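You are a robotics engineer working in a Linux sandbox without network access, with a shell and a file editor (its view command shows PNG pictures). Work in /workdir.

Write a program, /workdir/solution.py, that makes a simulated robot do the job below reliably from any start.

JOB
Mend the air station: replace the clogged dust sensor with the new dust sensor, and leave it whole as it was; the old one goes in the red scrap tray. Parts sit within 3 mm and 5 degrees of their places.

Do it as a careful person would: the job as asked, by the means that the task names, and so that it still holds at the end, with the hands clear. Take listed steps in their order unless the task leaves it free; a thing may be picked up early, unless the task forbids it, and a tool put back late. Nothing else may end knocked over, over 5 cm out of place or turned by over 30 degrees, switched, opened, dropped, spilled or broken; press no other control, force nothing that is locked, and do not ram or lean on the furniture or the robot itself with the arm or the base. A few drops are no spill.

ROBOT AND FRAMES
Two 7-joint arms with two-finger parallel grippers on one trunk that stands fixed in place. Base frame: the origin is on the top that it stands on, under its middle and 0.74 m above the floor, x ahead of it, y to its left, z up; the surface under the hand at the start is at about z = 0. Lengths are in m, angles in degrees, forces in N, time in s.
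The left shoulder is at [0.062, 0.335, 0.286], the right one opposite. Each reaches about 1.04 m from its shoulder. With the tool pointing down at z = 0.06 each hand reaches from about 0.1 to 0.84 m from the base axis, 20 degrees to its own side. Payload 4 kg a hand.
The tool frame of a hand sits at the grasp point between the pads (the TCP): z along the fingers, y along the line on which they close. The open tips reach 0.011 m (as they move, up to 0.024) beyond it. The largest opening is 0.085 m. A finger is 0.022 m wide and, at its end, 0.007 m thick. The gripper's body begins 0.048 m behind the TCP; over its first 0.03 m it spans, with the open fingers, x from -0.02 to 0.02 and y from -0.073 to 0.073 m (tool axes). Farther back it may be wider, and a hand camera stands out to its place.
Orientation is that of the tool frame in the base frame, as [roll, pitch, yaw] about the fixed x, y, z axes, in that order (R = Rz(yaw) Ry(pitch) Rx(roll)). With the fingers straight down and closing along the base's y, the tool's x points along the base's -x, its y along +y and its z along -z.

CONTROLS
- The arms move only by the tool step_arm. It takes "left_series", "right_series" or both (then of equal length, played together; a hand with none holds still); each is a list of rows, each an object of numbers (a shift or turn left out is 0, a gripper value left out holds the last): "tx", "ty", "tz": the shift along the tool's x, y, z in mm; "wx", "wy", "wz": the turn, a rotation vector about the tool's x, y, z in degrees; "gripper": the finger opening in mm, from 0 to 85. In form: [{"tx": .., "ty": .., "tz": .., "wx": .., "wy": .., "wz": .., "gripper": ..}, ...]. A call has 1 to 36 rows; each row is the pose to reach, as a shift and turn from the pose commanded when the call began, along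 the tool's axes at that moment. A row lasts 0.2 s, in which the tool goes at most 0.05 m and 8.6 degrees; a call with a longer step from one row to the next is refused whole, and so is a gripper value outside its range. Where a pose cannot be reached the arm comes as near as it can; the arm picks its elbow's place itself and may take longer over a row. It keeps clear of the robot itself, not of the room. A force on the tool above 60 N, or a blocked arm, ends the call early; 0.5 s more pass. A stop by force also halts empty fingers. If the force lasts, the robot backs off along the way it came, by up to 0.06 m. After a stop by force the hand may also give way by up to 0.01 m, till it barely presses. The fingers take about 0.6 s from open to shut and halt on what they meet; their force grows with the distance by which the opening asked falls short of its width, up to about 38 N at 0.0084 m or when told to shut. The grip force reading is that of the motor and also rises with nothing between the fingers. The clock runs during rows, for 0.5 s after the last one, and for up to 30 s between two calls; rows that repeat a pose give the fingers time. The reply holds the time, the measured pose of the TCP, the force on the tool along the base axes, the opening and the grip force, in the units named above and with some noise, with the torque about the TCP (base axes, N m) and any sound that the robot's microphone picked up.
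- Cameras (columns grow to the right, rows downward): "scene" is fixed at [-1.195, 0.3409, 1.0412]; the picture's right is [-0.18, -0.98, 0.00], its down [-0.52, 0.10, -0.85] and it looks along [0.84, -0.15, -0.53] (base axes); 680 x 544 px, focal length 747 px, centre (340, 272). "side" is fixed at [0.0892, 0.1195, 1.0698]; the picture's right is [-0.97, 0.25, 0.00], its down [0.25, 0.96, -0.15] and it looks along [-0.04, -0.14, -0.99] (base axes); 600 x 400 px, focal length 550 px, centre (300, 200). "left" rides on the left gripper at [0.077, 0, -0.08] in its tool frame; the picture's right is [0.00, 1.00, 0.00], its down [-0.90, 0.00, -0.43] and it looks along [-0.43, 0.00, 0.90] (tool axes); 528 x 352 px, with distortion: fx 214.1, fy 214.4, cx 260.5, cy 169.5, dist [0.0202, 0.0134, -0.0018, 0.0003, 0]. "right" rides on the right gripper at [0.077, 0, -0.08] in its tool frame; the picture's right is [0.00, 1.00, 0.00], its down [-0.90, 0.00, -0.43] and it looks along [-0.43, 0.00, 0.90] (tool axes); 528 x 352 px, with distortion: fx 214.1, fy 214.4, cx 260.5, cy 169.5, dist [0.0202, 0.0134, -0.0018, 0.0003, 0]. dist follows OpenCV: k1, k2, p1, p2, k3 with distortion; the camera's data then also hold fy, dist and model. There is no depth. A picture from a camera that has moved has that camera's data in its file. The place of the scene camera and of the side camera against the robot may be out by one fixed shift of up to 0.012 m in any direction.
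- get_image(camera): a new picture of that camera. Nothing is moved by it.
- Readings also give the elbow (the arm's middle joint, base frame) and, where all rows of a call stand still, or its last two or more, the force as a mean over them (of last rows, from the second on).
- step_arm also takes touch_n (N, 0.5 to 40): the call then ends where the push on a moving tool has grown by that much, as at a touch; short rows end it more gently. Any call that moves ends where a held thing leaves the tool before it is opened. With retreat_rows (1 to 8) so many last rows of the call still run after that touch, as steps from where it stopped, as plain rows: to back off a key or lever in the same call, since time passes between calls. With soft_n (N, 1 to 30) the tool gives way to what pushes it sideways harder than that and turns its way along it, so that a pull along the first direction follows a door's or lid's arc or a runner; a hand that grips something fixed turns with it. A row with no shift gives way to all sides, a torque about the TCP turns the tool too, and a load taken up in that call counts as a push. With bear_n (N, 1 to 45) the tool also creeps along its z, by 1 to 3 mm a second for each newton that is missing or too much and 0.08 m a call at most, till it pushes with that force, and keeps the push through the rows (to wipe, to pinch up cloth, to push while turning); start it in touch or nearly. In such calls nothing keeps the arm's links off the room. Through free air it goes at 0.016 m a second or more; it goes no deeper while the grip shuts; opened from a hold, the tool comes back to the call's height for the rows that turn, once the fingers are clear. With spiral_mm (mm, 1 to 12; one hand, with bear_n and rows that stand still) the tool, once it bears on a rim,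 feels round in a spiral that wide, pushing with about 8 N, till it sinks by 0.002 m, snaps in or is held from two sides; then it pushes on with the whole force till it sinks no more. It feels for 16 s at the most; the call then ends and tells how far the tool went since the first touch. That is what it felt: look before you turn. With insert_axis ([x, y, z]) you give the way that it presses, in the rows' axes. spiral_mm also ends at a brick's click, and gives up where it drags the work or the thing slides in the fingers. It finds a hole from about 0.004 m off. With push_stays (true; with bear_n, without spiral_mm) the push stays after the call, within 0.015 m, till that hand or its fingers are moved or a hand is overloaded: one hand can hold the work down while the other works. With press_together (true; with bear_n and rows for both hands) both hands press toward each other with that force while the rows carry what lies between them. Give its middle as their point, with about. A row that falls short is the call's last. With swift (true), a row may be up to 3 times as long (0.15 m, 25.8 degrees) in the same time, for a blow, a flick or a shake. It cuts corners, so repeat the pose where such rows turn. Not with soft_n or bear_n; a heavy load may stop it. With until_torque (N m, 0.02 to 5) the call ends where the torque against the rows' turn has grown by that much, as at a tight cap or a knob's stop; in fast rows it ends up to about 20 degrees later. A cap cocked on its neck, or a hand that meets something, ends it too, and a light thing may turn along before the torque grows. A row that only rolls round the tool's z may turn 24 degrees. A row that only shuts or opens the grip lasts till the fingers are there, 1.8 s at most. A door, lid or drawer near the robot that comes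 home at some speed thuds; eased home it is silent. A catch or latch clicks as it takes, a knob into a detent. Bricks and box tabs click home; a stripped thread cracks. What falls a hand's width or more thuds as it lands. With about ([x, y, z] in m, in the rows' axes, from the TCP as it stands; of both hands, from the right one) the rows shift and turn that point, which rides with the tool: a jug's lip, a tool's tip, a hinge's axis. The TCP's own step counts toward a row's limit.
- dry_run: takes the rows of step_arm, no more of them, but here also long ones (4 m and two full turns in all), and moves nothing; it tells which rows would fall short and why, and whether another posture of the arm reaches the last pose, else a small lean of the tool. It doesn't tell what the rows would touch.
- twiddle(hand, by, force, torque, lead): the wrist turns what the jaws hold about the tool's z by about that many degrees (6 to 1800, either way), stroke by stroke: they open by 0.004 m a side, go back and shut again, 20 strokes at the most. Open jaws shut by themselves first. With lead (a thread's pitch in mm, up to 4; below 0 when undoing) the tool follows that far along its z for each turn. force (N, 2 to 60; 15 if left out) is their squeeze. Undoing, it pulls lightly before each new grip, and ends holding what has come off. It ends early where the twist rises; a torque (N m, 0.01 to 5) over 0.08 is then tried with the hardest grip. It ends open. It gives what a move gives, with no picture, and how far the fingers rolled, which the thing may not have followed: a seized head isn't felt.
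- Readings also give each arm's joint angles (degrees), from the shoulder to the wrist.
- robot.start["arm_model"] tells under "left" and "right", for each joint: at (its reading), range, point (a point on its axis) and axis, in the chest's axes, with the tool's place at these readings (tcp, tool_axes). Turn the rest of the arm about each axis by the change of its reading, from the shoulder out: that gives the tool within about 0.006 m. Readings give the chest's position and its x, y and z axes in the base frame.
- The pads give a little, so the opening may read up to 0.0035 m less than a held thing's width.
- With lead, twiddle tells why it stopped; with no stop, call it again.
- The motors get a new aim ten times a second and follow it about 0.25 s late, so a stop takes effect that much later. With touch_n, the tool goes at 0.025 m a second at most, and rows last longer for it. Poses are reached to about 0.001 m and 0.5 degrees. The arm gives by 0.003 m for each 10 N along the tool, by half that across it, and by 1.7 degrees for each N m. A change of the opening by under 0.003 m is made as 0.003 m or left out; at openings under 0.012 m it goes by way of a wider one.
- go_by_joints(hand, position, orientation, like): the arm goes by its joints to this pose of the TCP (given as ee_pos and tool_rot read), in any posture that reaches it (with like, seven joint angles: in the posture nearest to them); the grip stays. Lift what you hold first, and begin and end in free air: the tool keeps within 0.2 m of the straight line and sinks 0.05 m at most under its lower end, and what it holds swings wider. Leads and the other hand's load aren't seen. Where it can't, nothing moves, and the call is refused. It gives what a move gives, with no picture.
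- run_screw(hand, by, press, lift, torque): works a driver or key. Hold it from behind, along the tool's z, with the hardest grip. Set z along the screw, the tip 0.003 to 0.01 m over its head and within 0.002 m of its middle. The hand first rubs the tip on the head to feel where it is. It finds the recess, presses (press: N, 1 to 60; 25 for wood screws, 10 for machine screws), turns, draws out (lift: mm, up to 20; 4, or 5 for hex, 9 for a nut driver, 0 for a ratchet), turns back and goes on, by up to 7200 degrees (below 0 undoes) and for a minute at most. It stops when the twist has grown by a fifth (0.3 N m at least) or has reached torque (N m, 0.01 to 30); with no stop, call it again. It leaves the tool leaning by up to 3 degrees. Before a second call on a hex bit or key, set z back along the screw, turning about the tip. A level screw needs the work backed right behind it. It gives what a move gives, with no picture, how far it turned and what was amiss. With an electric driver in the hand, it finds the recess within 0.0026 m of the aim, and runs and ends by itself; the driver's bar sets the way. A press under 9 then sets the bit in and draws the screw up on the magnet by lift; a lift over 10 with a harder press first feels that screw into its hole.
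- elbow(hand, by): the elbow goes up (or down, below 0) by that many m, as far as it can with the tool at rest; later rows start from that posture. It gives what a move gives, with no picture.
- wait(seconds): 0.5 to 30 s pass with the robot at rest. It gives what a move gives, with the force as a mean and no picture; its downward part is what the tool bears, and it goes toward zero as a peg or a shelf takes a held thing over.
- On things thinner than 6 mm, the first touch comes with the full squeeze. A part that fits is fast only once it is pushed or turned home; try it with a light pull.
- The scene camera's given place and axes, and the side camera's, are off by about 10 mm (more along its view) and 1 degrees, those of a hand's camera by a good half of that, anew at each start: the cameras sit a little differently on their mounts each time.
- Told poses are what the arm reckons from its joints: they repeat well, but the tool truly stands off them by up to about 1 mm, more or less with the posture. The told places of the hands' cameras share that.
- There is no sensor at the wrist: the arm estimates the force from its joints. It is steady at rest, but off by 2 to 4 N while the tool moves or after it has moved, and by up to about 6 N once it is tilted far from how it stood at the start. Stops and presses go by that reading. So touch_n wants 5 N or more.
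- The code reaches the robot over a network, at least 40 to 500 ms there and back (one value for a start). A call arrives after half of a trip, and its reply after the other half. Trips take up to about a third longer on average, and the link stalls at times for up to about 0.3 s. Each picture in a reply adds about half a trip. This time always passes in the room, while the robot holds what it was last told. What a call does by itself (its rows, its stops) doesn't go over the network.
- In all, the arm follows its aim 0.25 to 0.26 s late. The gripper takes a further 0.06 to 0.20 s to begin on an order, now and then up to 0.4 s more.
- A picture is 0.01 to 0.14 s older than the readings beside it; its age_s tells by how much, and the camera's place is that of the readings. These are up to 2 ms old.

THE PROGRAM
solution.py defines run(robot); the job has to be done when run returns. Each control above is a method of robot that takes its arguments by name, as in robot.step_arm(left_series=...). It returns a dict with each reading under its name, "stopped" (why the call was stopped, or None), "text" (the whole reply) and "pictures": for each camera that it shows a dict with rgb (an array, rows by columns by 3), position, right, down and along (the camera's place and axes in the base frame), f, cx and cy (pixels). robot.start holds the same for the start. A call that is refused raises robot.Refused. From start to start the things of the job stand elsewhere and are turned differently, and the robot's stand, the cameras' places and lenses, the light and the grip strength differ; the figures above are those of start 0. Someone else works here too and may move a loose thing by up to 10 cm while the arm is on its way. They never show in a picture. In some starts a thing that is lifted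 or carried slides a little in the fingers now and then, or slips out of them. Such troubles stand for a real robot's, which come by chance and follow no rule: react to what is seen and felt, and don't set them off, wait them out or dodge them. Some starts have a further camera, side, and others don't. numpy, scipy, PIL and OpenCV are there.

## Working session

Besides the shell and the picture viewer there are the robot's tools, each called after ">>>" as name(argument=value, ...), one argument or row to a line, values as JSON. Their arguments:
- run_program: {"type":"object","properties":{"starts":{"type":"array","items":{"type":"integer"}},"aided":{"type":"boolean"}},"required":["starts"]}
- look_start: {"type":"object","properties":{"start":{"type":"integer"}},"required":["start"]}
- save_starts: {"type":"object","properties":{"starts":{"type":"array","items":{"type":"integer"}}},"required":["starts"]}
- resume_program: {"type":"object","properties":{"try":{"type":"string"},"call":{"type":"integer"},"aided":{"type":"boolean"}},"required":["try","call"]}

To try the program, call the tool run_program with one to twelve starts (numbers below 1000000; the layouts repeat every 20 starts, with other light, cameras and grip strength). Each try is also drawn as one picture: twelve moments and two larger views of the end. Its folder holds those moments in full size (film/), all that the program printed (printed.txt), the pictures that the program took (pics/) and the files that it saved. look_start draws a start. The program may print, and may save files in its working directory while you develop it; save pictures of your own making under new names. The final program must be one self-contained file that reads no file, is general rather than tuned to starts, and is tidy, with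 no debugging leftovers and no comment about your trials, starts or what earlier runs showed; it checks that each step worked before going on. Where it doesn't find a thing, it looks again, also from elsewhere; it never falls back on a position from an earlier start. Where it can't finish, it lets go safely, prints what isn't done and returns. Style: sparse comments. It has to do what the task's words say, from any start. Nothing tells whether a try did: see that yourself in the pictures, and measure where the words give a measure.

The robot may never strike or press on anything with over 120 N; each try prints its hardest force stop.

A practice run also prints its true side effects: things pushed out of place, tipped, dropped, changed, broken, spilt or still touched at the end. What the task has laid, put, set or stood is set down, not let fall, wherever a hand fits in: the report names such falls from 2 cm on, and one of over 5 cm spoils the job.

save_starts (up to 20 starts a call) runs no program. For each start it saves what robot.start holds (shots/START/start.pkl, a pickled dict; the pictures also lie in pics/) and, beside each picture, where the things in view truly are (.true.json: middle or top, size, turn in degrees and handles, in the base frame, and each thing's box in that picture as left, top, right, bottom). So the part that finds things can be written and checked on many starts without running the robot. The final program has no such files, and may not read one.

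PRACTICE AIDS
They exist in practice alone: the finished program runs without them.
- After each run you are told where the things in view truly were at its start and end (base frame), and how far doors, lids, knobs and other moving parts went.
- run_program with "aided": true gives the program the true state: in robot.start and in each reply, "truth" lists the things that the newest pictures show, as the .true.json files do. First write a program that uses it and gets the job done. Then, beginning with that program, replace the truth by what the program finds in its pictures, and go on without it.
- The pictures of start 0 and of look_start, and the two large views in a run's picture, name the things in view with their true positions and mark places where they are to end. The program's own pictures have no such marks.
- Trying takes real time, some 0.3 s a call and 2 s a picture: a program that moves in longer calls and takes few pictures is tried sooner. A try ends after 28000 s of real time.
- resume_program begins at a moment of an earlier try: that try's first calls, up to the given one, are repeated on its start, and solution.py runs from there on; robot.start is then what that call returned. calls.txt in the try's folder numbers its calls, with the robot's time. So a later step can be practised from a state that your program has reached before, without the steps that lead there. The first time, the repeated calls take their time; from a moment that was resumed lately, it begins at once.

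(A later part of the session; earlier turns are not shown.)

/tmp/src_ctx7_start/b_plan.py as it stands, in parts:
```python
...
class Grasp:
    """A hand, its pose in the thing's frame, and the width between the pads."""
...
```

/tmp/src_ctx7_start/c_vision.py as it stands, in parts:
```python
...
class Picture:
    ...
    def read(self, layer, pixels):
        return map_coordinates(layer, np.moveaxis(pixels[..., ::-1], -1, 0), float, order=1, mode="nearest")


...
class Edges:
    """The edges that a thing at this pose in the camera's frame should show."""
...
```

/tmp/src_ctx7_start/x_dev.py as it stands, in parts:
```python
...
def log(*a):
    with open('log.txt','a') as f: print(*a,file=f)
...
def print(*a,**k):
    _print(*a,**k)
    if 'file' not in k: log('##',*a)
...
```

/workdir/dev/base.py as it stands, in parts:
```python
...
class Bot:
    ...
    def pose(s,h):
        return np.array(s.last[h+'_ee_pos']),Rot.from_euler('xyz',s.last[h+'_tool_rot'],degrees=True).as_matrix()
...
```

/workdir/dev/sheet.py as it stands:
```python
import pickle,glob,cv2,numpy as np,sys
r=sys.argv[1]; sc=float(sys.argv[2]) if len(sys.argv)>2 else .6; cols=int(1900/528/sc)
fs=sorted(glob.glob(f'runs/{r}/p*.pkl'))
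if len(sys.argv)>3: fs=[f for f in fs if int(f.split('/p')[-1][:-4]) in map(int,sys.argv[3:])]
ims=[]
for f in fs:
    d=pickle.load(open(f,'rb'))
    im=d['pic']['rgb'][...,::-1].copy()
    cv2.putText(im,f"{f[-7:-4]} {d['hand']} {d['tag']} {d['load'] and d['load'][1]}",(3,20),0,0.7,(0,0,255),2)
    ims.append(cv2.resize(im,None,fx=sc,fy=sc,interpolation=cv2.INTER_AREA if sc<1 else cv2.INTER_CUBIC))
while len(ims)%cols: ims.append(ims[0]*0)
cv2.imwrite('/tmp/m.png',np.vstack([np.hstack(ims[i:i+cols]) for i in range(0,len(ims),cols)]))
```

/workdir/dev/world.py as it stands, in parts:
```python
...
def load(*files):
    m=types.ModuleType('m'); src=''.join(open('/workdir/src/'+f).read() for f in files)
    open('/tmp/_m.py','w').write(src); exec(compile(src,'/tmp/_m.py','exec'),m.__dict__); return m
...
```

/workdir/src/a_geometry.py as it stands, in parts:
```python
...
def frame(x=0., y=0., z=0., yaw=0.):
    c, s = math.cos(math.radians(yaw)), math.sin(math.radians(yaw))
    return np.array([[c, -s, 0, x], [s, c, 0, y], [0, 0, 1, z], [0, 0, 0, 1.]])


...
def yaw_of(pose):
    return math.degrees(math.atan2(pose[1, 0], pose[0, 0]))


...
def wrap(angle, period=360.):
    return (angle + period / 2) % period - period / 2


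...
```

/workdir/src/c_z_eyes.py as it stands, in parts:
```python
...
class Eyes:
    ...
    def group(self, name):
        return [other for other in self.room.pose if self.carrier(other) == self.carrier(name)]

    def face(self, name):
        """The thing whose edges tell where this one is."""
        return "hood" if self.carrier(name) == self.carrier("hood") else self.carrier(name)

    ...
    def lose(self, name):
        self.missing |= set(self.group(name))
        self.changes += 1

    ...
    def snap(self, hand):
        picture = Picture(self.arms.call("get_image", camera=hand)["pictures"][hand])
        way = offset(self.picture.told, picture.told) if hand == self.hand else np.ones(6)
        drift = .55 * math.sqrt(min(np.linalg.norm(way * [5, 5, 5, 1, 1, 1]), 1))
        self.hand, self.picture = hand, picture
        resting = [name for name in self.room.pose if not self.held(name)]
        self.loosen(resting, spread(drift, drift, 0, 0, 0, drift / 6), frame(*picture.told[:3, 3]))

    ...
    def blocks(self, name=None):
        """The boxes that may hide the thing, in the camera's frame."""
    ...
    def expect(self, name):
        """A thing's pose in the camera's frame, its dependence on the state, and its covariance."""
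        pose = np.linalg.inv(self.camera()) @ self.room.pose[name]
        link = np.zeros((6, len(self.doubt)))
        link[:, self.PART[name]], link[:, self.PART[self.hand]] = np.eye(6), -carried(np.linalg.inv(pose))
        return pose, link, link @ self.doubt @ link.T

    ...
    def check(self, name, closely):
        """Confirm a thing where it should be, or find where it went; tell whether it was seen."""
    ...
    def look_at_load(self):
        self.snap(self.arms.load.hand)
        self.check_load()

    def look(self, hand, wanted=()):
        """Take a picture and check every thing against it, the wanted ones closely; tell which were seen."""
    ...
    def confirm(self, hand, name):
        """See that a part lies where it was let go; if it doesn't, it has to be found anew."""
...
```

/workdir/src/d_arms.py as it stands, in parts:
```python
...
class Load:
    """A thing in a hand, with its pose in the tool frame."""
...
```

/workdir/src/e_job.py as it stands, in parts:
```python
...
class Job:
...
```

View /tmp/m.png

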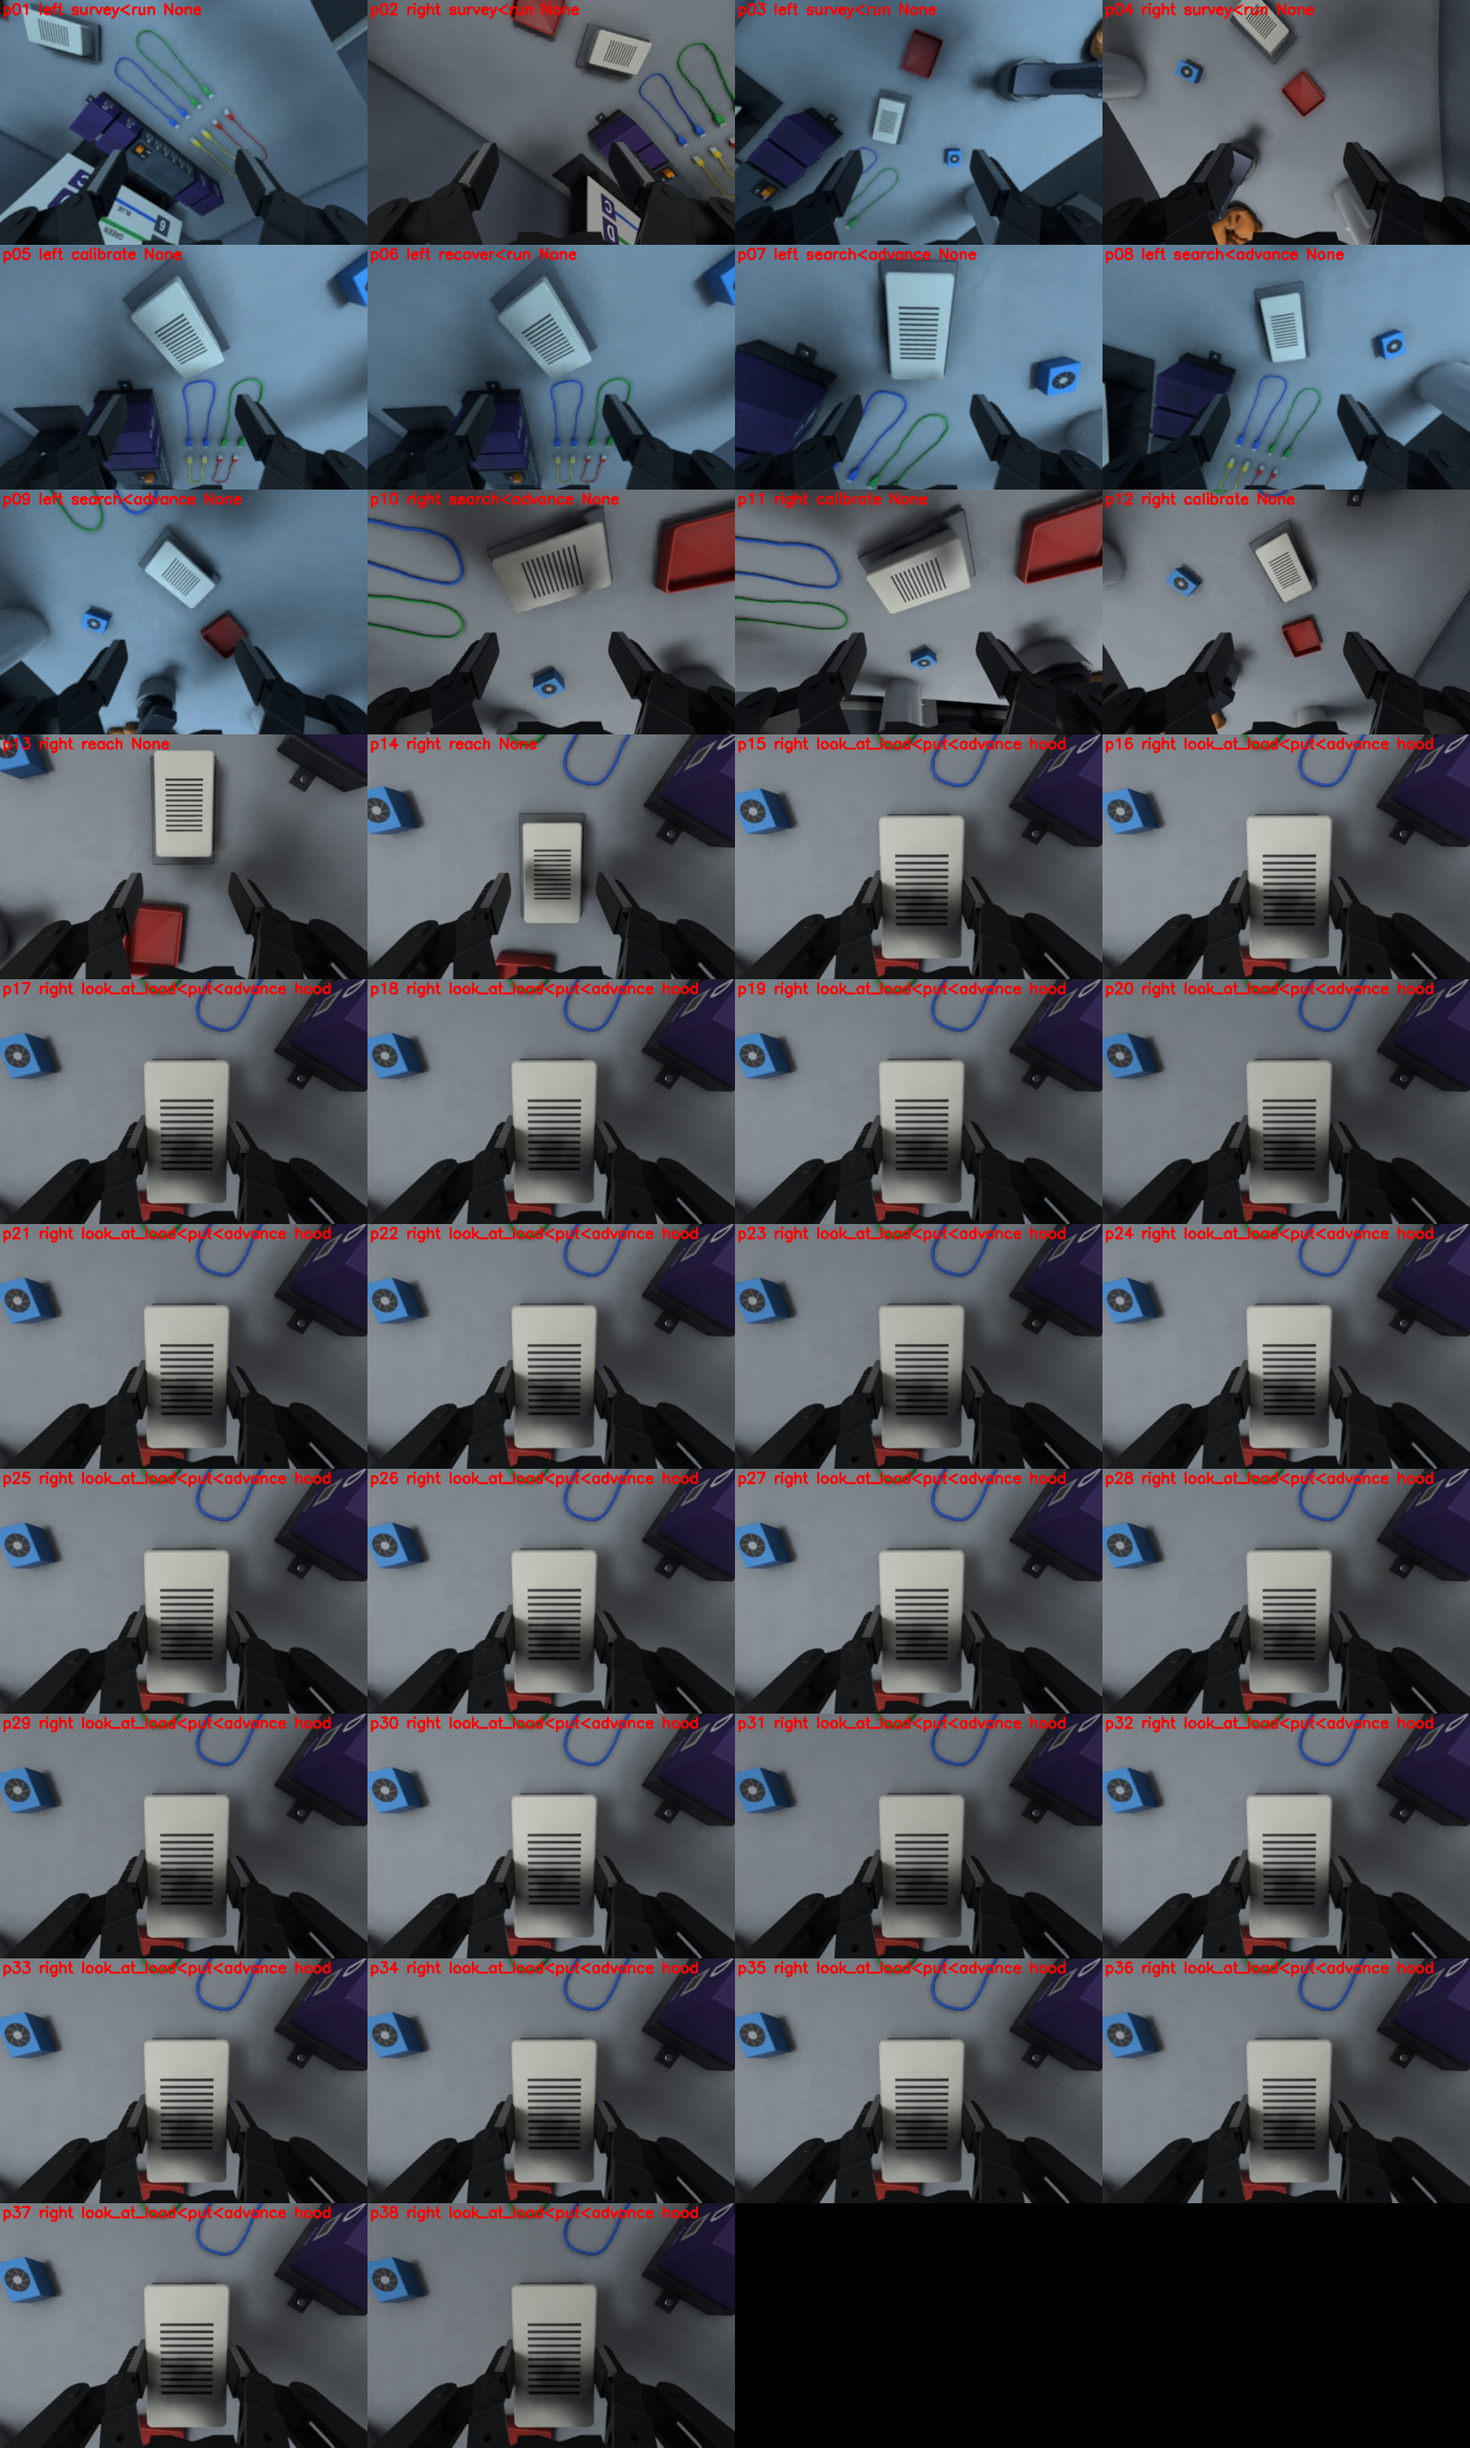

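>>> save_starts(
  starts=[2001,2002,2003,2004,2005,2006,2007,2008,2009,2010,2011,2012,2013,2014,2015,2016,2017,2018,2019,2020],
)

```text
shots/2001: start.pkl, pics/000_scene.true.json, pics/000_right.true.json, pics/000_left.true.json, pics/000_side.true.json
shots/2002: start.pkl, pics/000_scene.true.json, pics/000_right.true.json, pics/000_left.true.json, pics/000_side.true.json
shots/2003: start.pkl, pics/000_scene.true.json, pics/000_right.true.json, pics/000_left.true.json, pics/000_side.true.json
shots/2004: start.pkl, pics/000_scene.true.json, pics/000_right.true.json, pics/000_left.true.json, pics/000_side.true.json
shots/2005: start.pkl, pics/000_scene.true.json, pics/000_right.true.json, pics/000_left.true.json, pics/000_side.true.json
shots/2006: start.pkl, pics/000_scene.true.json, pics/000_right.true.json, pics/000_left.true.json, pics/000_side.true.json
shots/2007: start.pkl, pics/000_scene.true.json, pics/000_right.true.json, pics/000_left.true.json, pics/000_side.true.json
shots/2008: start.pkl, pics/000_scene.true.json, pics/000_right.true.json, pics/000_left.true.json, pics/000_side.true.json
shots/2009: start.pkl, pics/000_scene.true.json, pics/000_right.true.json, pics/000_left.true.json, pics/000_side.true.json
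shots/2010: start.pkl, pics/000_scene.true.json, pics/000_right.true.json, pics/000_left.true.json, pics/000_side.true.json
shots/2011: start.pkl, pics/000_scene.true.json, pics/000_right.true.json, pics/000_left.true.json, pics/000_side.true.json
shots/2012: start.pkl, pics/000_scene.true.json, pics/000_right.true.json, pics/000_left.true.json, pics/000_side.true.json
shots/2013: start.pkl, pics/000_scene.true.json, pics/000_right.true.json, pics/000_left.true.json, pics/000_side.true.json
shots/2014: start.pkl, pics/000_scene.true.json, pics/000_right.true.json, pics/000_left.true.json, pics/000_side.true.json
shots/2015: start.pkl, pics/000_scene.true.json, pics/000_right.true.json, pics/000_left.true.json, pics/000_side.true.json
shots/2016: start.pkl, pics/000_scene.true.json, pics/000_right.true.json, pics/000_left.true.json, pics/000_side.true.json
shots/2017: start.pkl, pics/000_scene.true.json, pics/000_right.true.json, pics/000_left.true.json, pics/000_side.true.json
shots/2018: start.pkl, pics/000_scene.true.json, pics/000_right.true.json, pics/000_left.true.json, pics/000_side.true.json
shots/2019: start.pkl, pics/000_scene.true.json, pics/000_right.true.json, pics/000_left.true.json, pics/000_side.true.json
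shots/2020: start.pkl, pics/000_scene.true.json, pics/000_right.true.json, pics/000_left.true.json, pics/000_side.true.json
```

```bash
cd /workdir; python3 dev/sheet.py 033_start802 1.19 45 46 53 54 55 56
```

```text
(no output)
```

View /tmp/m.png

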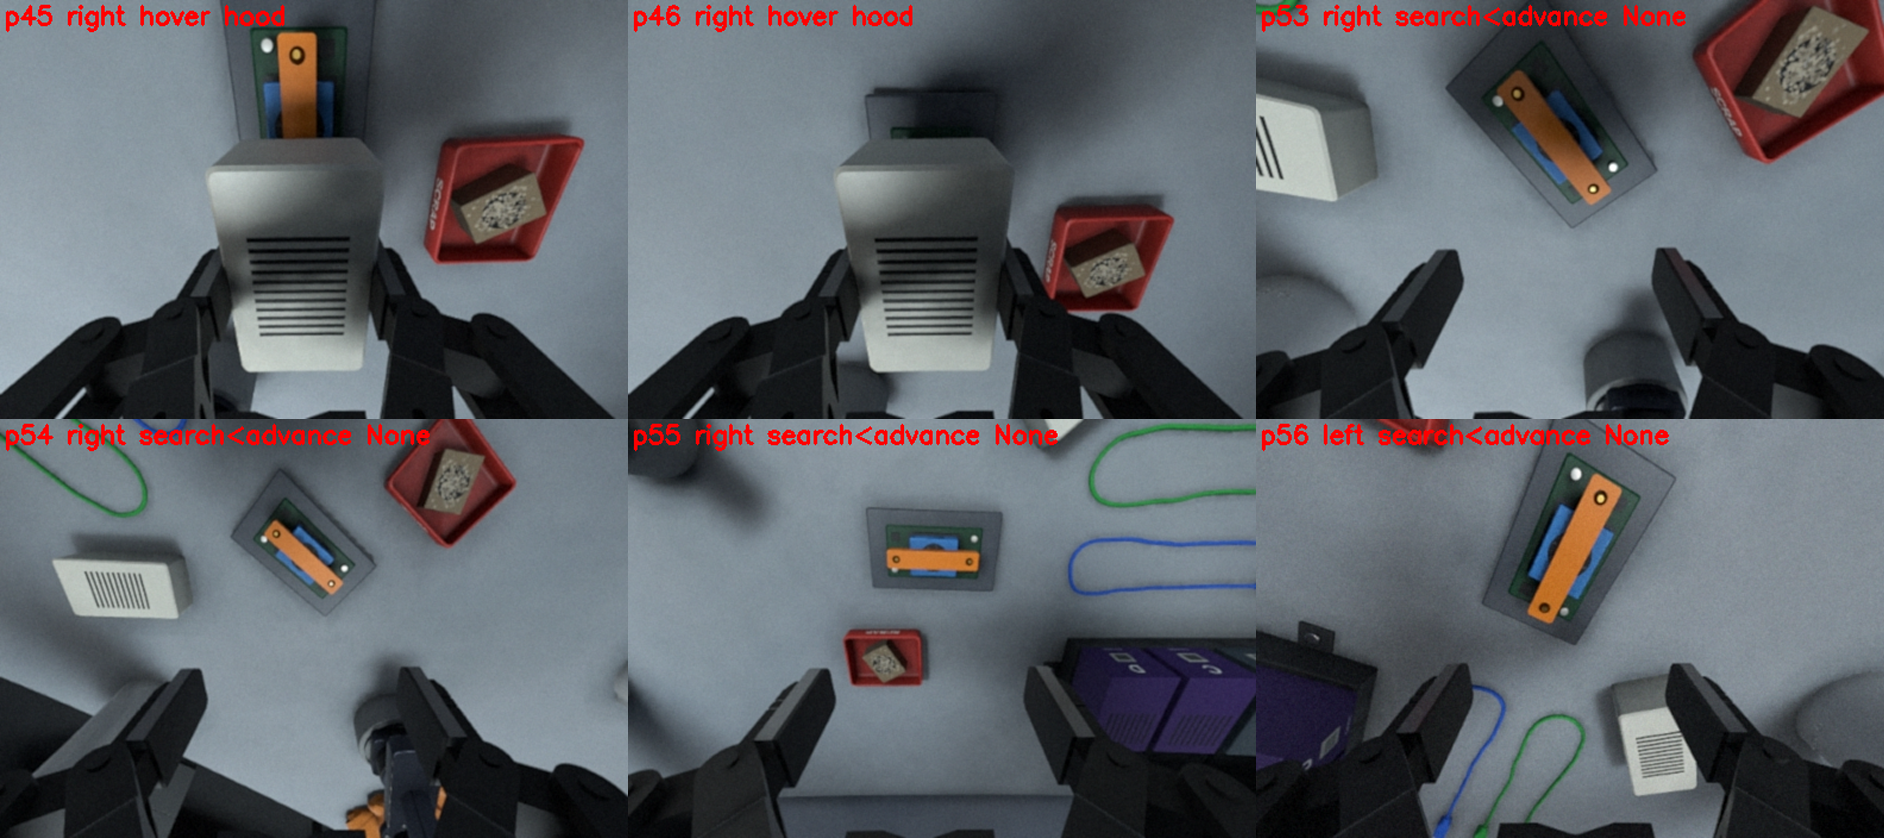

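>>> save_starts(
  starts=[2021,2022,2023,2024,2025,2026,2027,2028,2029,2030,2031,2032,2033,2034,2035,2036,2037,2038,2039,2040],
)

```text
shots/2021: start.pkl, pics/000_scene.true.json, pics/000_right.true.json, pics/000_left.true.json, pics/000_side.true.json
shots/2022: start.pkl, pics/000_scene.true.json, pics/000_right.true.json, pics/000_left.true.json, pics/000_side.true.json
shots/2023: start.pkl, pics/000_scene.true.json, pics/000_right.true.json, pics/000_left.true.json, pics/000_side.true.json
shots/2024: start.pkl, pics/000_scene.true.json, pics/000_right.true.json, pics/000_left.true.json, pics/000_side.true.json
shots/2025: start.pkl, pics/000_scene.true.json, pics/000_right.true.json, pics/000_left.true.json, pics/000_side.true.json
shots/2026: start.pkl, pics/000_scene.true.json, pics/000_right.true.json, pics/000_left.true.json, pics/000_side.true.json
shots/2027: start.pkl, pics/000_scene.true.json, pics/000_right.true.json, pics/000_left.true.json, pics/000_side.true.json
shots/2028: start.pkl, pics/000_scene.true.json, pics/000_right.true.json, pics/000_left.true.json, pics/000_side.true.json
shots/2029: start.pkl, pics/000_scene.true.json, pics/000_right.true.json, pics/000_left.true.json, pics/000_side.true.json
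shots/2030: start.pkl, pics/000_scene.true.json, pics/000_right.true.json, pics/000_left.true.json, pics/000_side.true.json
shots/2031: start.pkl, pics/000_scene.true.json, pics/000_right.true.json, pics/000_left.true.json, pics/000_side.true.json
shots/2032: start.pkl, pics/000_scene.true.json, pics/000_right.true.json, pics/000_left.true.json, pics/000_side.true.json
shots/2033: start.pkl, pics/000_scene.true.json, pics/000_right.true.json, pics/000_left.true.json, pics/000_side.true.json
shots/2034: start.pkl, pics/000_scene.true.json, pics/000_right.true.json, pics/000_left.true.json, pics/000_side.true.json
shots/2035: start.pkl, pics/000_scene.true.json, pics/000_right.true.json, pics/000_left.true.json, pics/000_side.true.json
shots/2036: start.pkl, pics/000_scene.true.json, pics/000_right.true.json, pics/000_left.true.json, pics/000_side.true.json
shots/2037: start.pkl, pics/000_scene.true.json, pics/000_right.true.json, pics/000_left.true.json, pics/000_side.true.json
shots/2038: start.pkl, pics/000_scene.true.json, pics/000_right.true.json, pics/000_left.true.json, pics/000_side.true.json
shots/2039: start.pkl, pics/000_scene.true.json, pics/000_right.true.json, pics/000_left.true.json, pics/000_side.true.json
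shots/2040: start.pkl, pics/000_scene.true.json, pics/000_right.true.json, pics/000_left.true.json, pics/000_side.true.json
```

>>> save_starts(
  starts=[2041,2042,2043,2044,2045,2046,2047,2048,2049,2050,2051,2052,2053,2054,2055,2056,2057,2058,2059,2060],
)

```text
shots/2041: start.pkl, pics/000_scene.true.json, pics/000_right.true.json, pics/000_left.true.json, pics/000_side.true.json
shots/2042: start.pkl, pics/000_scene.true.json, pics/000_right.true.json, pics/000_left.true.json, pics/000_side.true.json
shots/2043: start.pkl, pics/000_scene.true.json, pics/000_right.true.json, pics/000_left.true.json, pics/000_side.true.json
shots/2044: start.pkl, pics/000_scene.true.json, pics/000_right.true.json, pics/000_left.true.json, pics/000_side.true.json
shots/2045: start.pkl, pics/000_scene.true.json, pics/000_right.true.json, pics/000_left.true.json, pics/000_side.true.json
shots/2046: start.pkl, pics/000_scene.true.json, pics/000_right.true.json, pics/000_left.true.json, pics/000_side.true.json
shots/2047: start.pkl, pics/000_scene.true.json, pics/000_right.true.json, pics/000_left.true.json, pics/000_side.true.json
shots/2048: start.pkl, pics/000_scene.true.json, pics/000_right.true.json, pics/000_left.true.json, pics/000_side.true.json
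shots/2049: start.pkl, pics/000_scene.true.json, pics/000_right.true.json, pics/000_left.true.json, pics/000_side.true.json
shots/2050: start.pkl, pics/000_scene.true.json, pics/000_right.true.json, pics/000_left.true.json, pics/000_side.true.json
shots/2051: start.pkl, pics/000_scene.true.json, pics/000_right.true.json, pics/000_left.true.json, pics/000_side.true.json
shots/2052: start.pkl, pics/000_scene.true.json, pics/000_right.true.json, pics/000_left.true.json, pics/000_side.true.json
shots/2053: start.pkl, pics/000_scene.true.json, pics/000_right.true.json, pics/000_left.true.json, pics/000_side.true.json
shots/2054: start.pkl, pics/000_scene.true.json, pics/000_right.true.json, pics/000_left.true.json, pics/000_side.true.json
shots/2055: start.pkl, pics/000_scene.true.json, pics/000_right.true.json, pics/000_left.true.json, pics/000_side.true.json
shots/2056: start.pkl, pics/000_scene.true.json, pics/000_right.true.json, pics/000_left.true.json, pics/000_side.true.json
shots/2057: start.pkl, pics/000_scene.true.json, pics/000_right.true.json, pics/000_left.true.json, pics/000_side.true.json
shots/2058: start.pkl, pics/000_scene.true.json, pics/000_right.true.json, pics/000_left.true.json, pics/000_side.true.json
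shots/2059: start.pkl, pics/000_scene.true.json, pics/000_right.true.json, pics/000_left.true.json, pics/000_side.true.json
shots/2060: start.pkl, pics/000_scene.true.json, pics/000_right.true.json, pics/000_left.true.json, pics/000_side.true.json
```

>>> save_starts(
  starts=[2061,2062,2063,2064,2065,2066,2067,2068,2069,2070,2071,2072,2073,2074,2075,2076,2077,2078,2079,2080],
)

```text
shots/2061: start.pkl, pics/000_scene.true.json, pics/000_right.true.json, pics/000_left.true.json, pics/000_side.true.json
shots/2062: start.pkl, pics/000_scene.true.json, pics/000_right.true.json, pics/000_left.true.json, pics/000_side.true.json
shots/2063: start.pkl, pics/000_scene.true.json, pics/000_right.true.json, pics/000_left.true.json, pics/000_side.true.json
shots/2064: start.pkl, pics/000_scene.true.json, pics/000_right.true.json, pics/000_left.true.json, pics/000_side.true.json
shots/2065: start.pkl, pics/000_scene.true.json, pics/000_right.true.json, pics/000_left.true.json, pics/000_side.true.json
shots/2066: start.pkl, pics/000_scene.true.json, pics/000_right.true.json, pics/000_left.true.json, pics/000_side.true.json
shots/2067: start.pkl, pics/000_scene.true.json, pics/000_right.true.json, pics/000_left.true.json, pics/000_side.true.json
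shots/2068: start.pkl, pics/000_scene.true.json, pics/000_right.true.json, pics/000_left.true.json, pics/000_side.true.json
shots/2069: start.pkl, pics/000_scene.true.json, pics/000_right.true.json, pics/000_left.true.json, pics/000_side.true.json
shots/2070: start.pkl, pics/000_scene.true.json, pics/000_right.true.json, pics/000_left.true.json, pics/000_side.true.json
shots/2071: start.pkl, pics/000_scene.true.json, pics/000_right.true.json, pics/000_left.true.json, pics/000_side.true.json
shots/2072: start.pkl, pics/000_scene.true.json, pics/000_right.true.json, pics/000_left.true.json, pics/000_side.true.json
shots/2073: start.pkl, pics/000_scene.true.json, pics/000_right.true.json, pics/000_left.true.json, pics/000_side.true.json
shots/2074: start.pkl, pics/000_scene.true.json, pics/000_right.true.json, pics/000_left.true.json, pics/000_side.true.json
shots/2075: start.pkl, pics/000_scene.true.json, pics/000_right.true.json, pics/000_left.true.json, pics/000_side.true.json
shots/2076: start.pkl, pics/000_scene.true.json, pics/000_right.true.json, pics/000_left.true.json, pics/000_side.true.json
shots/2077: start.pkl, pics/000_scene.true.json, pics/000_right.true.json, pics/000_left.true.json, pics/000_side.true.json
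shots/2078: start.pkl, pics/000_scene.true.json, pics/000_right.true.json, pics/000_left.true.json, pics/000_side.true.json
shots/2079: start.pkl, pics/000_scene.true.json, pics/000_right.true.json, pics/000_left.true.json, pics/000_side.true.json
shots/2080: start.pkl, pics/000_scene.true.json, pics/000_right.true.json, pics/000_left.true.json, pics/000_side.true.json
```

>>> save_starts(
  starts=[2081,2082,2083,2084,2085,2086,2087,2088,2089,2090,2091,2092,2093,2094,2095,2096,2097,2098,2099,2100],
)

```text
shots/2081: start.pkl, pics/000_scene.true.json, pics/000_right.true.json, pics/000_left.true.json, pics/000_side.true.json
shots/2082: start.pkl, pics/000_scene.true.json, pics/000_right.true.json, pics/000_left.true.json, pics/000_side.true.json
shots/2083: start.pkl, pics/000_scene.true.json, pics/000_right.true.json, pics/000_left.true.json, pics/000_side.true.json
shots/2084: start.pkl, pics/000_scene.true.json, pics/000_right.true.json, pics/000_left.true.json, pics/000_side.true.json
shots/2085: start.pkl, pics/000_scene.true.json, pics/000_right.true.json, pics/000_left.true.json, pics/000_side.true.json
shots/2086: start.pkl, pics/000_scene.true.json, pics/000_right.true.json, pics/000_left.true.json, pics/000_side.true.json
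shots/2087: start.pkl, pics/000_scene.true.json, pics/000_right.true.json, pics/000_left.true.json, pics/000_side.true.json
shots/2088: start.pkl, pics/000_scene.true.json, pics/000_right.true.json, pics/000_left.true.json, pics/000_side.true.json
shots/2089: start.pkl, pics/000_scene.true.json, pics/000_right.true.json, pics/000_left.true.json, pics/000_side.true.json
shots/2090: start.pkl, pics/000_scene.true.json, pics/000_right.true.json, pics/000_left.true.json, pics/000_side.true.json
shots/2091: start.pkl, pics/000_scene.true.json, pics/000_right.true.json, pics/000_left.true.json, pics/000_side.true.json
shots/2092: start.pkl, pics/000_scene.true.json, pics/000_right.true.json, pics/000_left.true.json, pics/000_side.true.json
shots/2093: start.pkl, pics/000_scene.true.json, pics/000_right.true.json, pics/000_left.true.json, pics/000_side.true.json
shots/2094: start.pkl, pics/000_scene.true.json, pics/000_right.true.json, pics/000_left.true.json, pics/000_side.true.json
shots/2095: start.pkl, pics/000_scene.true.json, pics/000_right.true.json, pics/000_left.true.json, pics/000_side.true.json
shots/2096: start.pkl, pics/000_scene.true.json, pics/000_right.true.json, pics/000_left.true.json, pics/000_side.true.json
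shots/2097: start.pkl, pics/000_scene.true.json, pics/000_right.true.json, pics/000_left.true.json, pics/000_side.true.json
shots/2098: start.pkl, pics/000_scene.true.json, pics/000_right.true.json, pics/000_left.true.json, pics/000_side.true.json
shots/2099: start.pkl, pics/000_scene.true.json, pics/000_right.true.json, pics/000_left.true.json, pics/000_side.true.json
shots/2100: start.pkl, pics/000_scene.true.json, pics/000_right.true.json, pics/000_left.true.json, pics/000_side.true.json
```

```bash
cd /workdir; cat > dev/camstats.py <<'E'
import pickle,glob,numpy as np,cv2
def table_colour(rgb):
    few=cv2.blur(rgb,(5,5))[:260:3,::3].reshape(-1,3)+1
    few=few[few.mean(1)>.6*np.percentile(few.mean(1),70)]
    ch=few/few.mean(1,keepdims=True); c=np.median(ch,0)
    for r in (.12,.06,.04):
        near=np.abs(ch-c).max(1)<r; c=np.median(ch[near],0)
    return c,np.median(few[near].mean(1)),near.mean()
if __name__=='__main__':
  R=[];ims=[]
  for f in sorted(glob.glob('shots/*/start.pkl')):
    d=pickle.load(open(f,'rb')); s=f.split('/')[1]
    for h in ('left','right'):
        rgb=d['pictures'][h]['rgb'].astype(np.float32); c,b,n=table_colour(rgb)
        g=rgb.mean(2); hp=g-cv2.GaussianBlur(g,(0,0),1.5); noise=np.median(np.abs(hp[:260]))*1.48
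        gx=np.hypot(cv2.Sobel(g,-1,1,0),cv2.Sobel(g,-1,0,1))/8; g2=cv2.GaussianBlur(g,(0,0),1.5); gy=np.hypot(cv2.Sobel(g2,-1,1,0),cv2.Sobel(g2,-1,0,1))/8
        sharp=np.percentile(gx,99.5)/np.percentile(gy,99.5)
        R.append((int(s),h=='left',*c,b,n,noise/b*100,sharp,np.percentile(g,1),(rgb.max(2)>250).mean())); ims.append(d['pictures'][h]['rgb'])
  R=np.array(R); np.set_printoptions(suppress=True,precision=3,linewidth=200)
  names='r g b bright near noise% sharp black clip'.split()
  for i,n in enumerate(names): print(n,np.percentile(R[:,2+i],[0,1,5,25,50,75,95,99,100]))
  pick=[]
  for col,sg in ((2,1),(2,-1),(3,1),(3,-1),(5,1),(5,-1),(7,-1),(8,1),(9,-1),(10,-1),(6,1),(4,-1)):
    i=[k for k in np.argsort(sg*R[:,col]) if k not in pick][0]; pick.append(i); print(names[col-2],sg,R[i])
  t=[]
  for i in pick:
    im=ims[i][...,::-1].copy(); cv2.putText(im,'%d %s'%(R[i,0],'RL'[int(R[i,1])]),(3,20),0,.7,(0,0,255),2); t.append(cv2.resize(im,None,fx=.8,fy=.8,interpolation=cv2.INTER_AREA))
  cv2.imwrite('/tmp/m.png',np.vstack([np.hstack(t[i:i+4]) for i in (0,4,8)]))
  d=pickle.load(open('runs/033_start810/p05.pkl','rb')); print(table_colour(d['pic']['rgb'].astype(np.float32)))
  np.save('/tmp/cam.npy',R)
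E
python3 dev/camstats.py
```

```text
r [0.876 0.88  0.903 0.923 0.945 0.968 1.006 1.027 1.067]
g [0.984 0.989 0.994 1.001 1.005 1.01  1.018 1.021 1.032]
b [0.949 0.969 0.989 1.024 1.047 1.072 1.096 1.115 1.122]
bright [ 93.12  102.954 111.001 123.31  132.76  142.878 157.647 176.197 201.227]
near [0.52  0.62  0.671 0.752 0.826 0.879 0.965 0.987 0.996]
noise% [0.386 0.444 0.589 0.749 1.035 1.396 1.855 2.18  2.432]
sharp [1.367 1.394 1.51  1.627 1.787 1.977 2.265 2.532 3.   ]
black [ 3.     3.667  4.333  6.333  8.    11.    16.017 17.74  23.333]
clip [0.    0.    0.    0.    0.    0.    0.001 0.006 0.059]
r 1 [2089.       1.       0.876    1.001    1.122  131.427    0.875    0.838    2.053    5.333    0.   ]
r -1 [  3.      0.      1.067   0.984   0.949 106.947   0.963   0.681   1.828   3.667   0.   ]
g 1 [2073.       1.       1.011    0.986    1.004  132.373    0.81     1.576    2.192    7.       0.   ]
g -1 [2057.       1.       0.957    1.032    1.01   133.373    0.828    1.33     1.852    5.333    0.   ]
bright 1 [2008.       1.       0.921    1.024    1.055   93.12     0.651    0.971    1.849    6.333    0.   ]
bright -1 [2077.       1.       0.905    1.007    1.088  201.227    0.801    1.36     1.755   12.333    0.059]
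noise% -1 [2017.       1.       1.008    1.018    0.974  108.7      0.781    2.432    1.761    3.667    0.   ]
sharp 1 [2042.       0.       0.927    1.003    1.07   145.84     0.628    1.248    1.367   13.667    0.   ]
black -1 [2061.       0.       1.019    1.004    0.976  145.38     0.727    0.566    2.094   23.333    0.   ]
clip -1 [2027.       1.       0.908    1.007    1.085  170.04     0.851    0.612    1.983   13.333    0.029]
near 1 [2025.       0.       1.011    0.998    0.991  147.92     0.52     1.396    1.786    7.       0.   ]
b -1 [2003.       1.       0.886    0.996    1.117  136.013    0.841    0.633    1.848    6.333    0.   ]
(array([0.776, 1.019, 1.205], dtype=float32), np.float32(125.09333), np.float64(0.8848377399213752))
```

View /tmp/m.png

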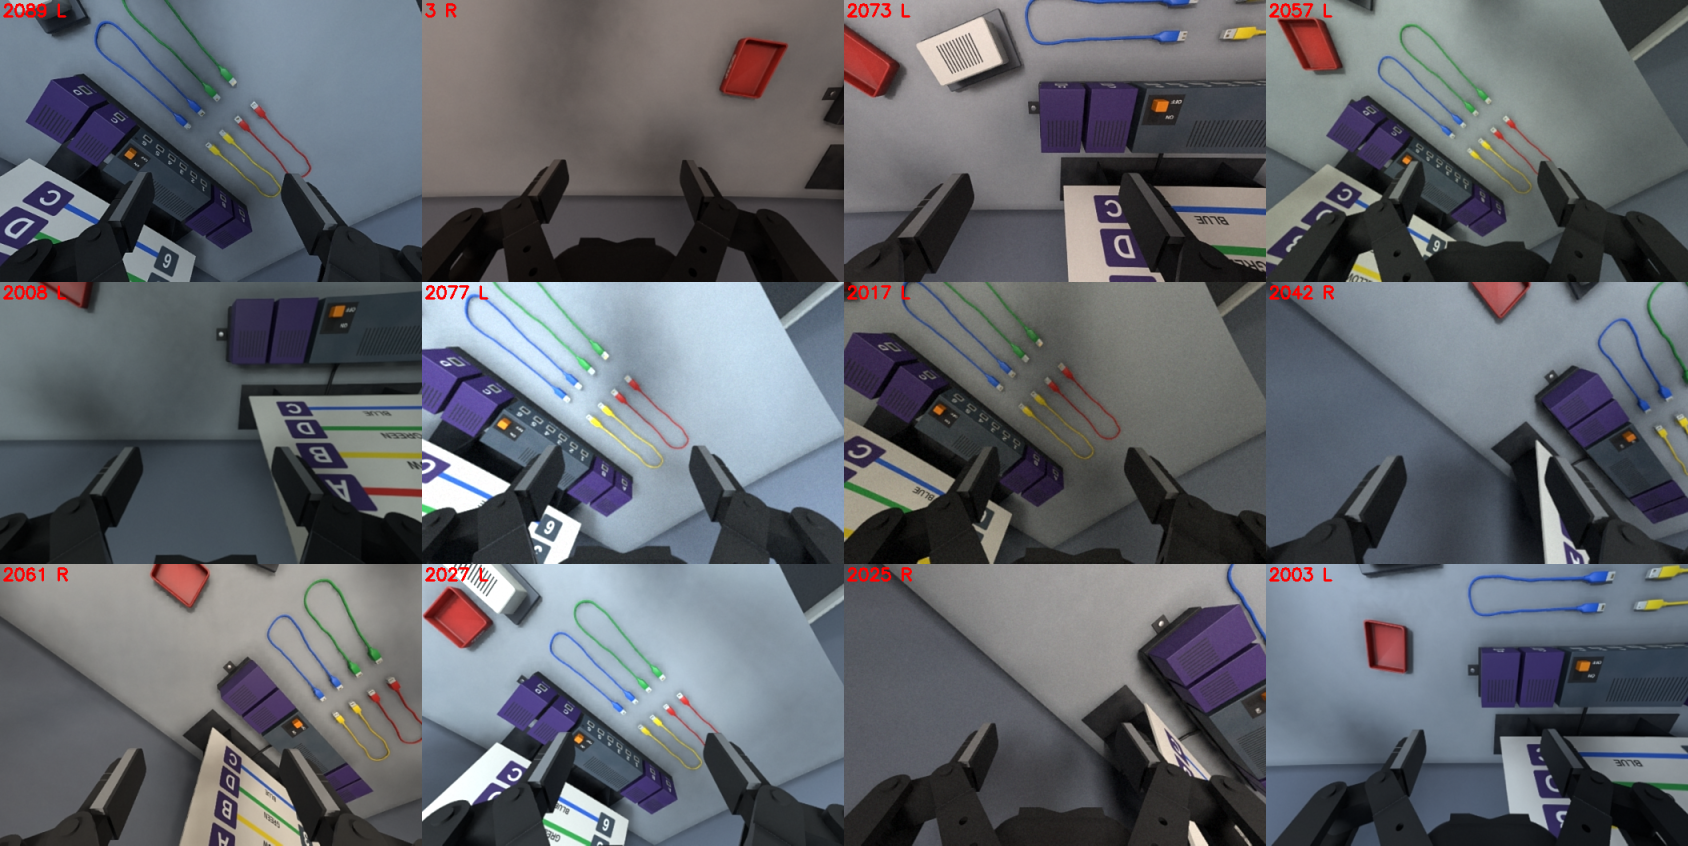

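```bash
cd /workdir; cat > dev/replay.py <<'E'
"""replay recorded looks under camera changes: python3 dev/replay.py aug[,aug] [stride] [mode]"""
import pickle,glob,re,sys,os,numpy as np,cv2,types,collections
os.environ['OMP_NUM_THREADS']='1'; cv2.setNumThreads(1)
src=os.environ.get('SRC','/workdir/src')
S=types.ModuleType('S'); S.log=lambda *a:None
exec(''.join(open(f'{src}/{f}.py').read() for f in 'a_geometry b_plan c_vision c_z_eyes d_arms e_job'.split()),S.__dict__)
sys.path.insert(0,'/workdir/dev'); from camstats import table_colour
TN={'air station base':'base','air station hood':'hood','clamp bar':'bar','clogged dust sensor':'old','new dust sensor':'new','scrap tray':'tray'}
def aug(rgb,kind,seed):
    if kind=='none': return rgb
    x=rgb.astype(np.float32); c,b,_=table_colour(x); rng=np.random.default_rng(seed)
    for k in kind.split('+'):
        if k=='blue': x=x/c*[.74,1.02,1.24]
        if k=='red': x=x/c*[1.2,.98,.82]
        if k=='green': x=x/c*[.92,1.12,.96]
        if k=='grey': x=x/c
        if k=='bright': x=x*205/b
        if k=='glare': x=x*225/b
        if k=='dark': x=x*70/b+rng.normal(0,1.5,x.shape)
        if k=='blur': x=cv2.GaussianBlur(x.astype(np.float32),(0,0),1.1)+rng.normal(0,1.2,x.shape)
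        if k=='noise': x=x+1.6*cv2.GaussianBlur(rng.normal(0,5,x.shape),(0,0),.6)
        if k=='pale': m=(x/c).mean(2,keepdims=True); x=(m+.7*(x/c-m))*c
        if k=='vivid': m=(x/c).mean(2,keepdims=True); x=(m+1.35*(x/c-m))*c
        if k=='flat': x=b*(x/b)**.75
        if k=='hard': x=b*(x/b)**1.3
    return np.clip(x,0,255).astype(np.uint8)
class R:
    class Refused(Exception): pass
    def __init__(s,d,rgb): s.start=d['readings']; s.d=d; s.rgb=rgb
    def get_image(s,camera): return {'pictures':{camera:dict(s.d['pic'],rgb=s.rgb)}}
def restore(d,rgb):
    J=S.Job(R(d,rgb)); J.room.pose.update({k:v.copy() for k,v in d['pose'].items()}); E=J.eyes
    E.on=dict(d['on']); E.doubt=d['doubt'].copy(); E.mount=dict(d['mount']); E.missing=set(d['missing']); E.unseen=set(d['missing']) if 'survey' in d['tag'] else set()
    if d['load']:
        h,n,w,p=d['load']; J.arms.load=S.Load(S.Grasp(h,n,np.linalg.inv(p),w),None)
    return J
def cases(runs):
    for r in runs:
        for l in open(r+'/log.txt'):
            m=re.match(r'  p(\d+) c\d+ \w (\S+) \|(.*)',l)
            if m:
                w=re.findall(r'\|(\w+) \[',m.group(3)); yield f'{r}/p{int(m.group(1)):02d}.pkl',m.group(2),w,'CHANGE' in l
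RUNS=[r for r in sorted(glob.glob('runs/027_*')+glob.glob('runs/03[23]_*')) if '810' not in r]
def err(J,d,n):
    t=[t for t in d['truth'] if TN.get(t['name'])==n]
    if not t: return None
    e=J.room.pose[n][:3,3]-t[0]['centre']+[0,0,.018*(n=='base')]; return 1000*np.hypot(*e[:2]),abs(S.wrap(S.yaw_of(J.room.pose[n])-t[0]['yaw'],180))
def one(a):
    kind,mode,(f,tag,w,ch)=a; d=pickle.load(open(f,'rb')); J=restore(d,aug(d['pic']['rgb'],kind,1)); E=J.eyes; out=[]
    load=d['load'] and d['load'][1]
    if mode=='track':
        if ch or d['missing'] or 'survey' in tag: return []
        if tag.startswith('look_at_load'): E.look_at_load(); return [('load '+load,E.load_seen,err(J,d,load),f)]
        n=w[0] if w and w[0]!=load else None
        if tag.startswith('confirm'): E.confirm(d['hand'],n); out=[('confirm '+n,n not in E.missing,err(J,d,n),f)]
        else:
            seen=E.look(d['hand'],[n] if n else [])
            if n: out.append(('see '+E.face(n)+('/'+load if load else ''),n in seen,err(J,d,n),f))
        if load: out.append(('load '+load,E.load_seen,err(J,d,load),f))
        out.append(('quiet',not E.missing and not E.changes,None,f))
        return out
    if ch or d['missing'] or load: return []
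    E.snap(d['hand'])
    for n in S.SIZE:
        if E.face(n)!=n: continue
        ed=S.Edges(E.picture,n,E.expect(n)[0],E.blocks(n))
        if ed.share<.75 or np.linalg.norm(E.expect(n)[0][:3,3])>.42: continue
        K=restore(d,J.arms.robot.rgb); F=K.eyes; F.hand,F.picture=E.hand,E.picture
        sh=S.frame(*F.room.pose[n][:2,3]+[.05,.04],yaw=25)@S.frame(*-F.room.pose[n][:2,3])
        for o in F.group(n): F.room.pose[o]=sh@F.room.pose[o]
        F.lose(n); F.unseen=set(F.missing)
        ok=F.check(n,True); e=err(K,d,n)
        out.append(('find '+n+('+' if n=='base' and d['on'].get('bar') else ''),ok and (e is None or e[0]<12),e if ok else None,f))
    return out
if __name__=='__main__':
    from multiprocessing import Pool
    stride=int(sys.argv[2]); mode=sys.argv[3]; C=list(cases(RUNS))[::stride]
    with Pool(2) as P:
      for kind in sys.argv[1].split(','):
        res=sum(P.map(one,[(kind,mode,c) for c in C],4),[]); G=collections.defaultdict(list)
        for k,ok,e,f in res: G[k].append((ok,e,f))
        es=np.array([e for k,ok,e,f in res if ok and e])
        print(kind,'fail %d/%d'%(sum(not r[1] for r in res),len(res)),'err',np.round(np.percentile(es,[50,95,100],axis=0).T,1).tolist(),' '.join('%s %d/%d;'%(k,sum(not o for o,_,_ in v),len(v)) for k,v in sorted(G.items()) if not all(o for o,_,_ in v)),flush=True)
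        if os.environ.get('V'): print('   ',[(k,f[5:8]+f[14:17]+f[-8:-4]) for k,ok,e,f in res if not ok][:int(os.environ['V'])])
E
export OMP_NUM_THREADS=1 OPENBLAS_NUM_THREADS=1; time python3 dev/replay.py none,blue,grey+bright,dark,blur,noise,pale 7 track
```

```text
none fail 0/289 err [[0.6, 1.6, 2.0], [0.2, 0.5, 0.9]] 
blue fail 97/289 err [[0.7, 1.6, 2.4], [0.2, 0.5, 0.9]] confirm bar 1/6; confirm hood 6/12; confirm new 4/7; confirm old 11/11; quiet 53/129; see base 5/10; see base/bar 3/6; see base/hood 3/4; see base/new 4/4; see hood 6/29; see old 1/1;
grey+bright fail 31/289 err [[0.6, 1.6, 2.2], [0.2, 0.6, 76.9]] confirm bar 1/6; confirm hood 4/12; quiet 23/129; see hood 3/29;
dark fail 4/289 err [[0.6, 1.5, 3.5], [0.3, 0.5, 2.2]] load old 3/6; quiet 1/129;
blur fail 1/289 err [[0.6, 1.5, 2.9], [0.2, 0.6, 0.9]] load old 1/6;
noise fail 12/289 err [[0.6, 1.5, 2.0], [0.3, 0.5, 0.9]] confirm new 1/7; confirm old 1/11; load old 6/6; quiet 2/129; see base/new 1/4; see old 1/1;
pale fail 3/289 err [[0.6, 1.6, 6.1], [0.2, 0.5, 12.1]] confirm bar 1/6; quiet 2/129;
real	2m0.396s
user	3m39.475s
sys	0m12.576s
```

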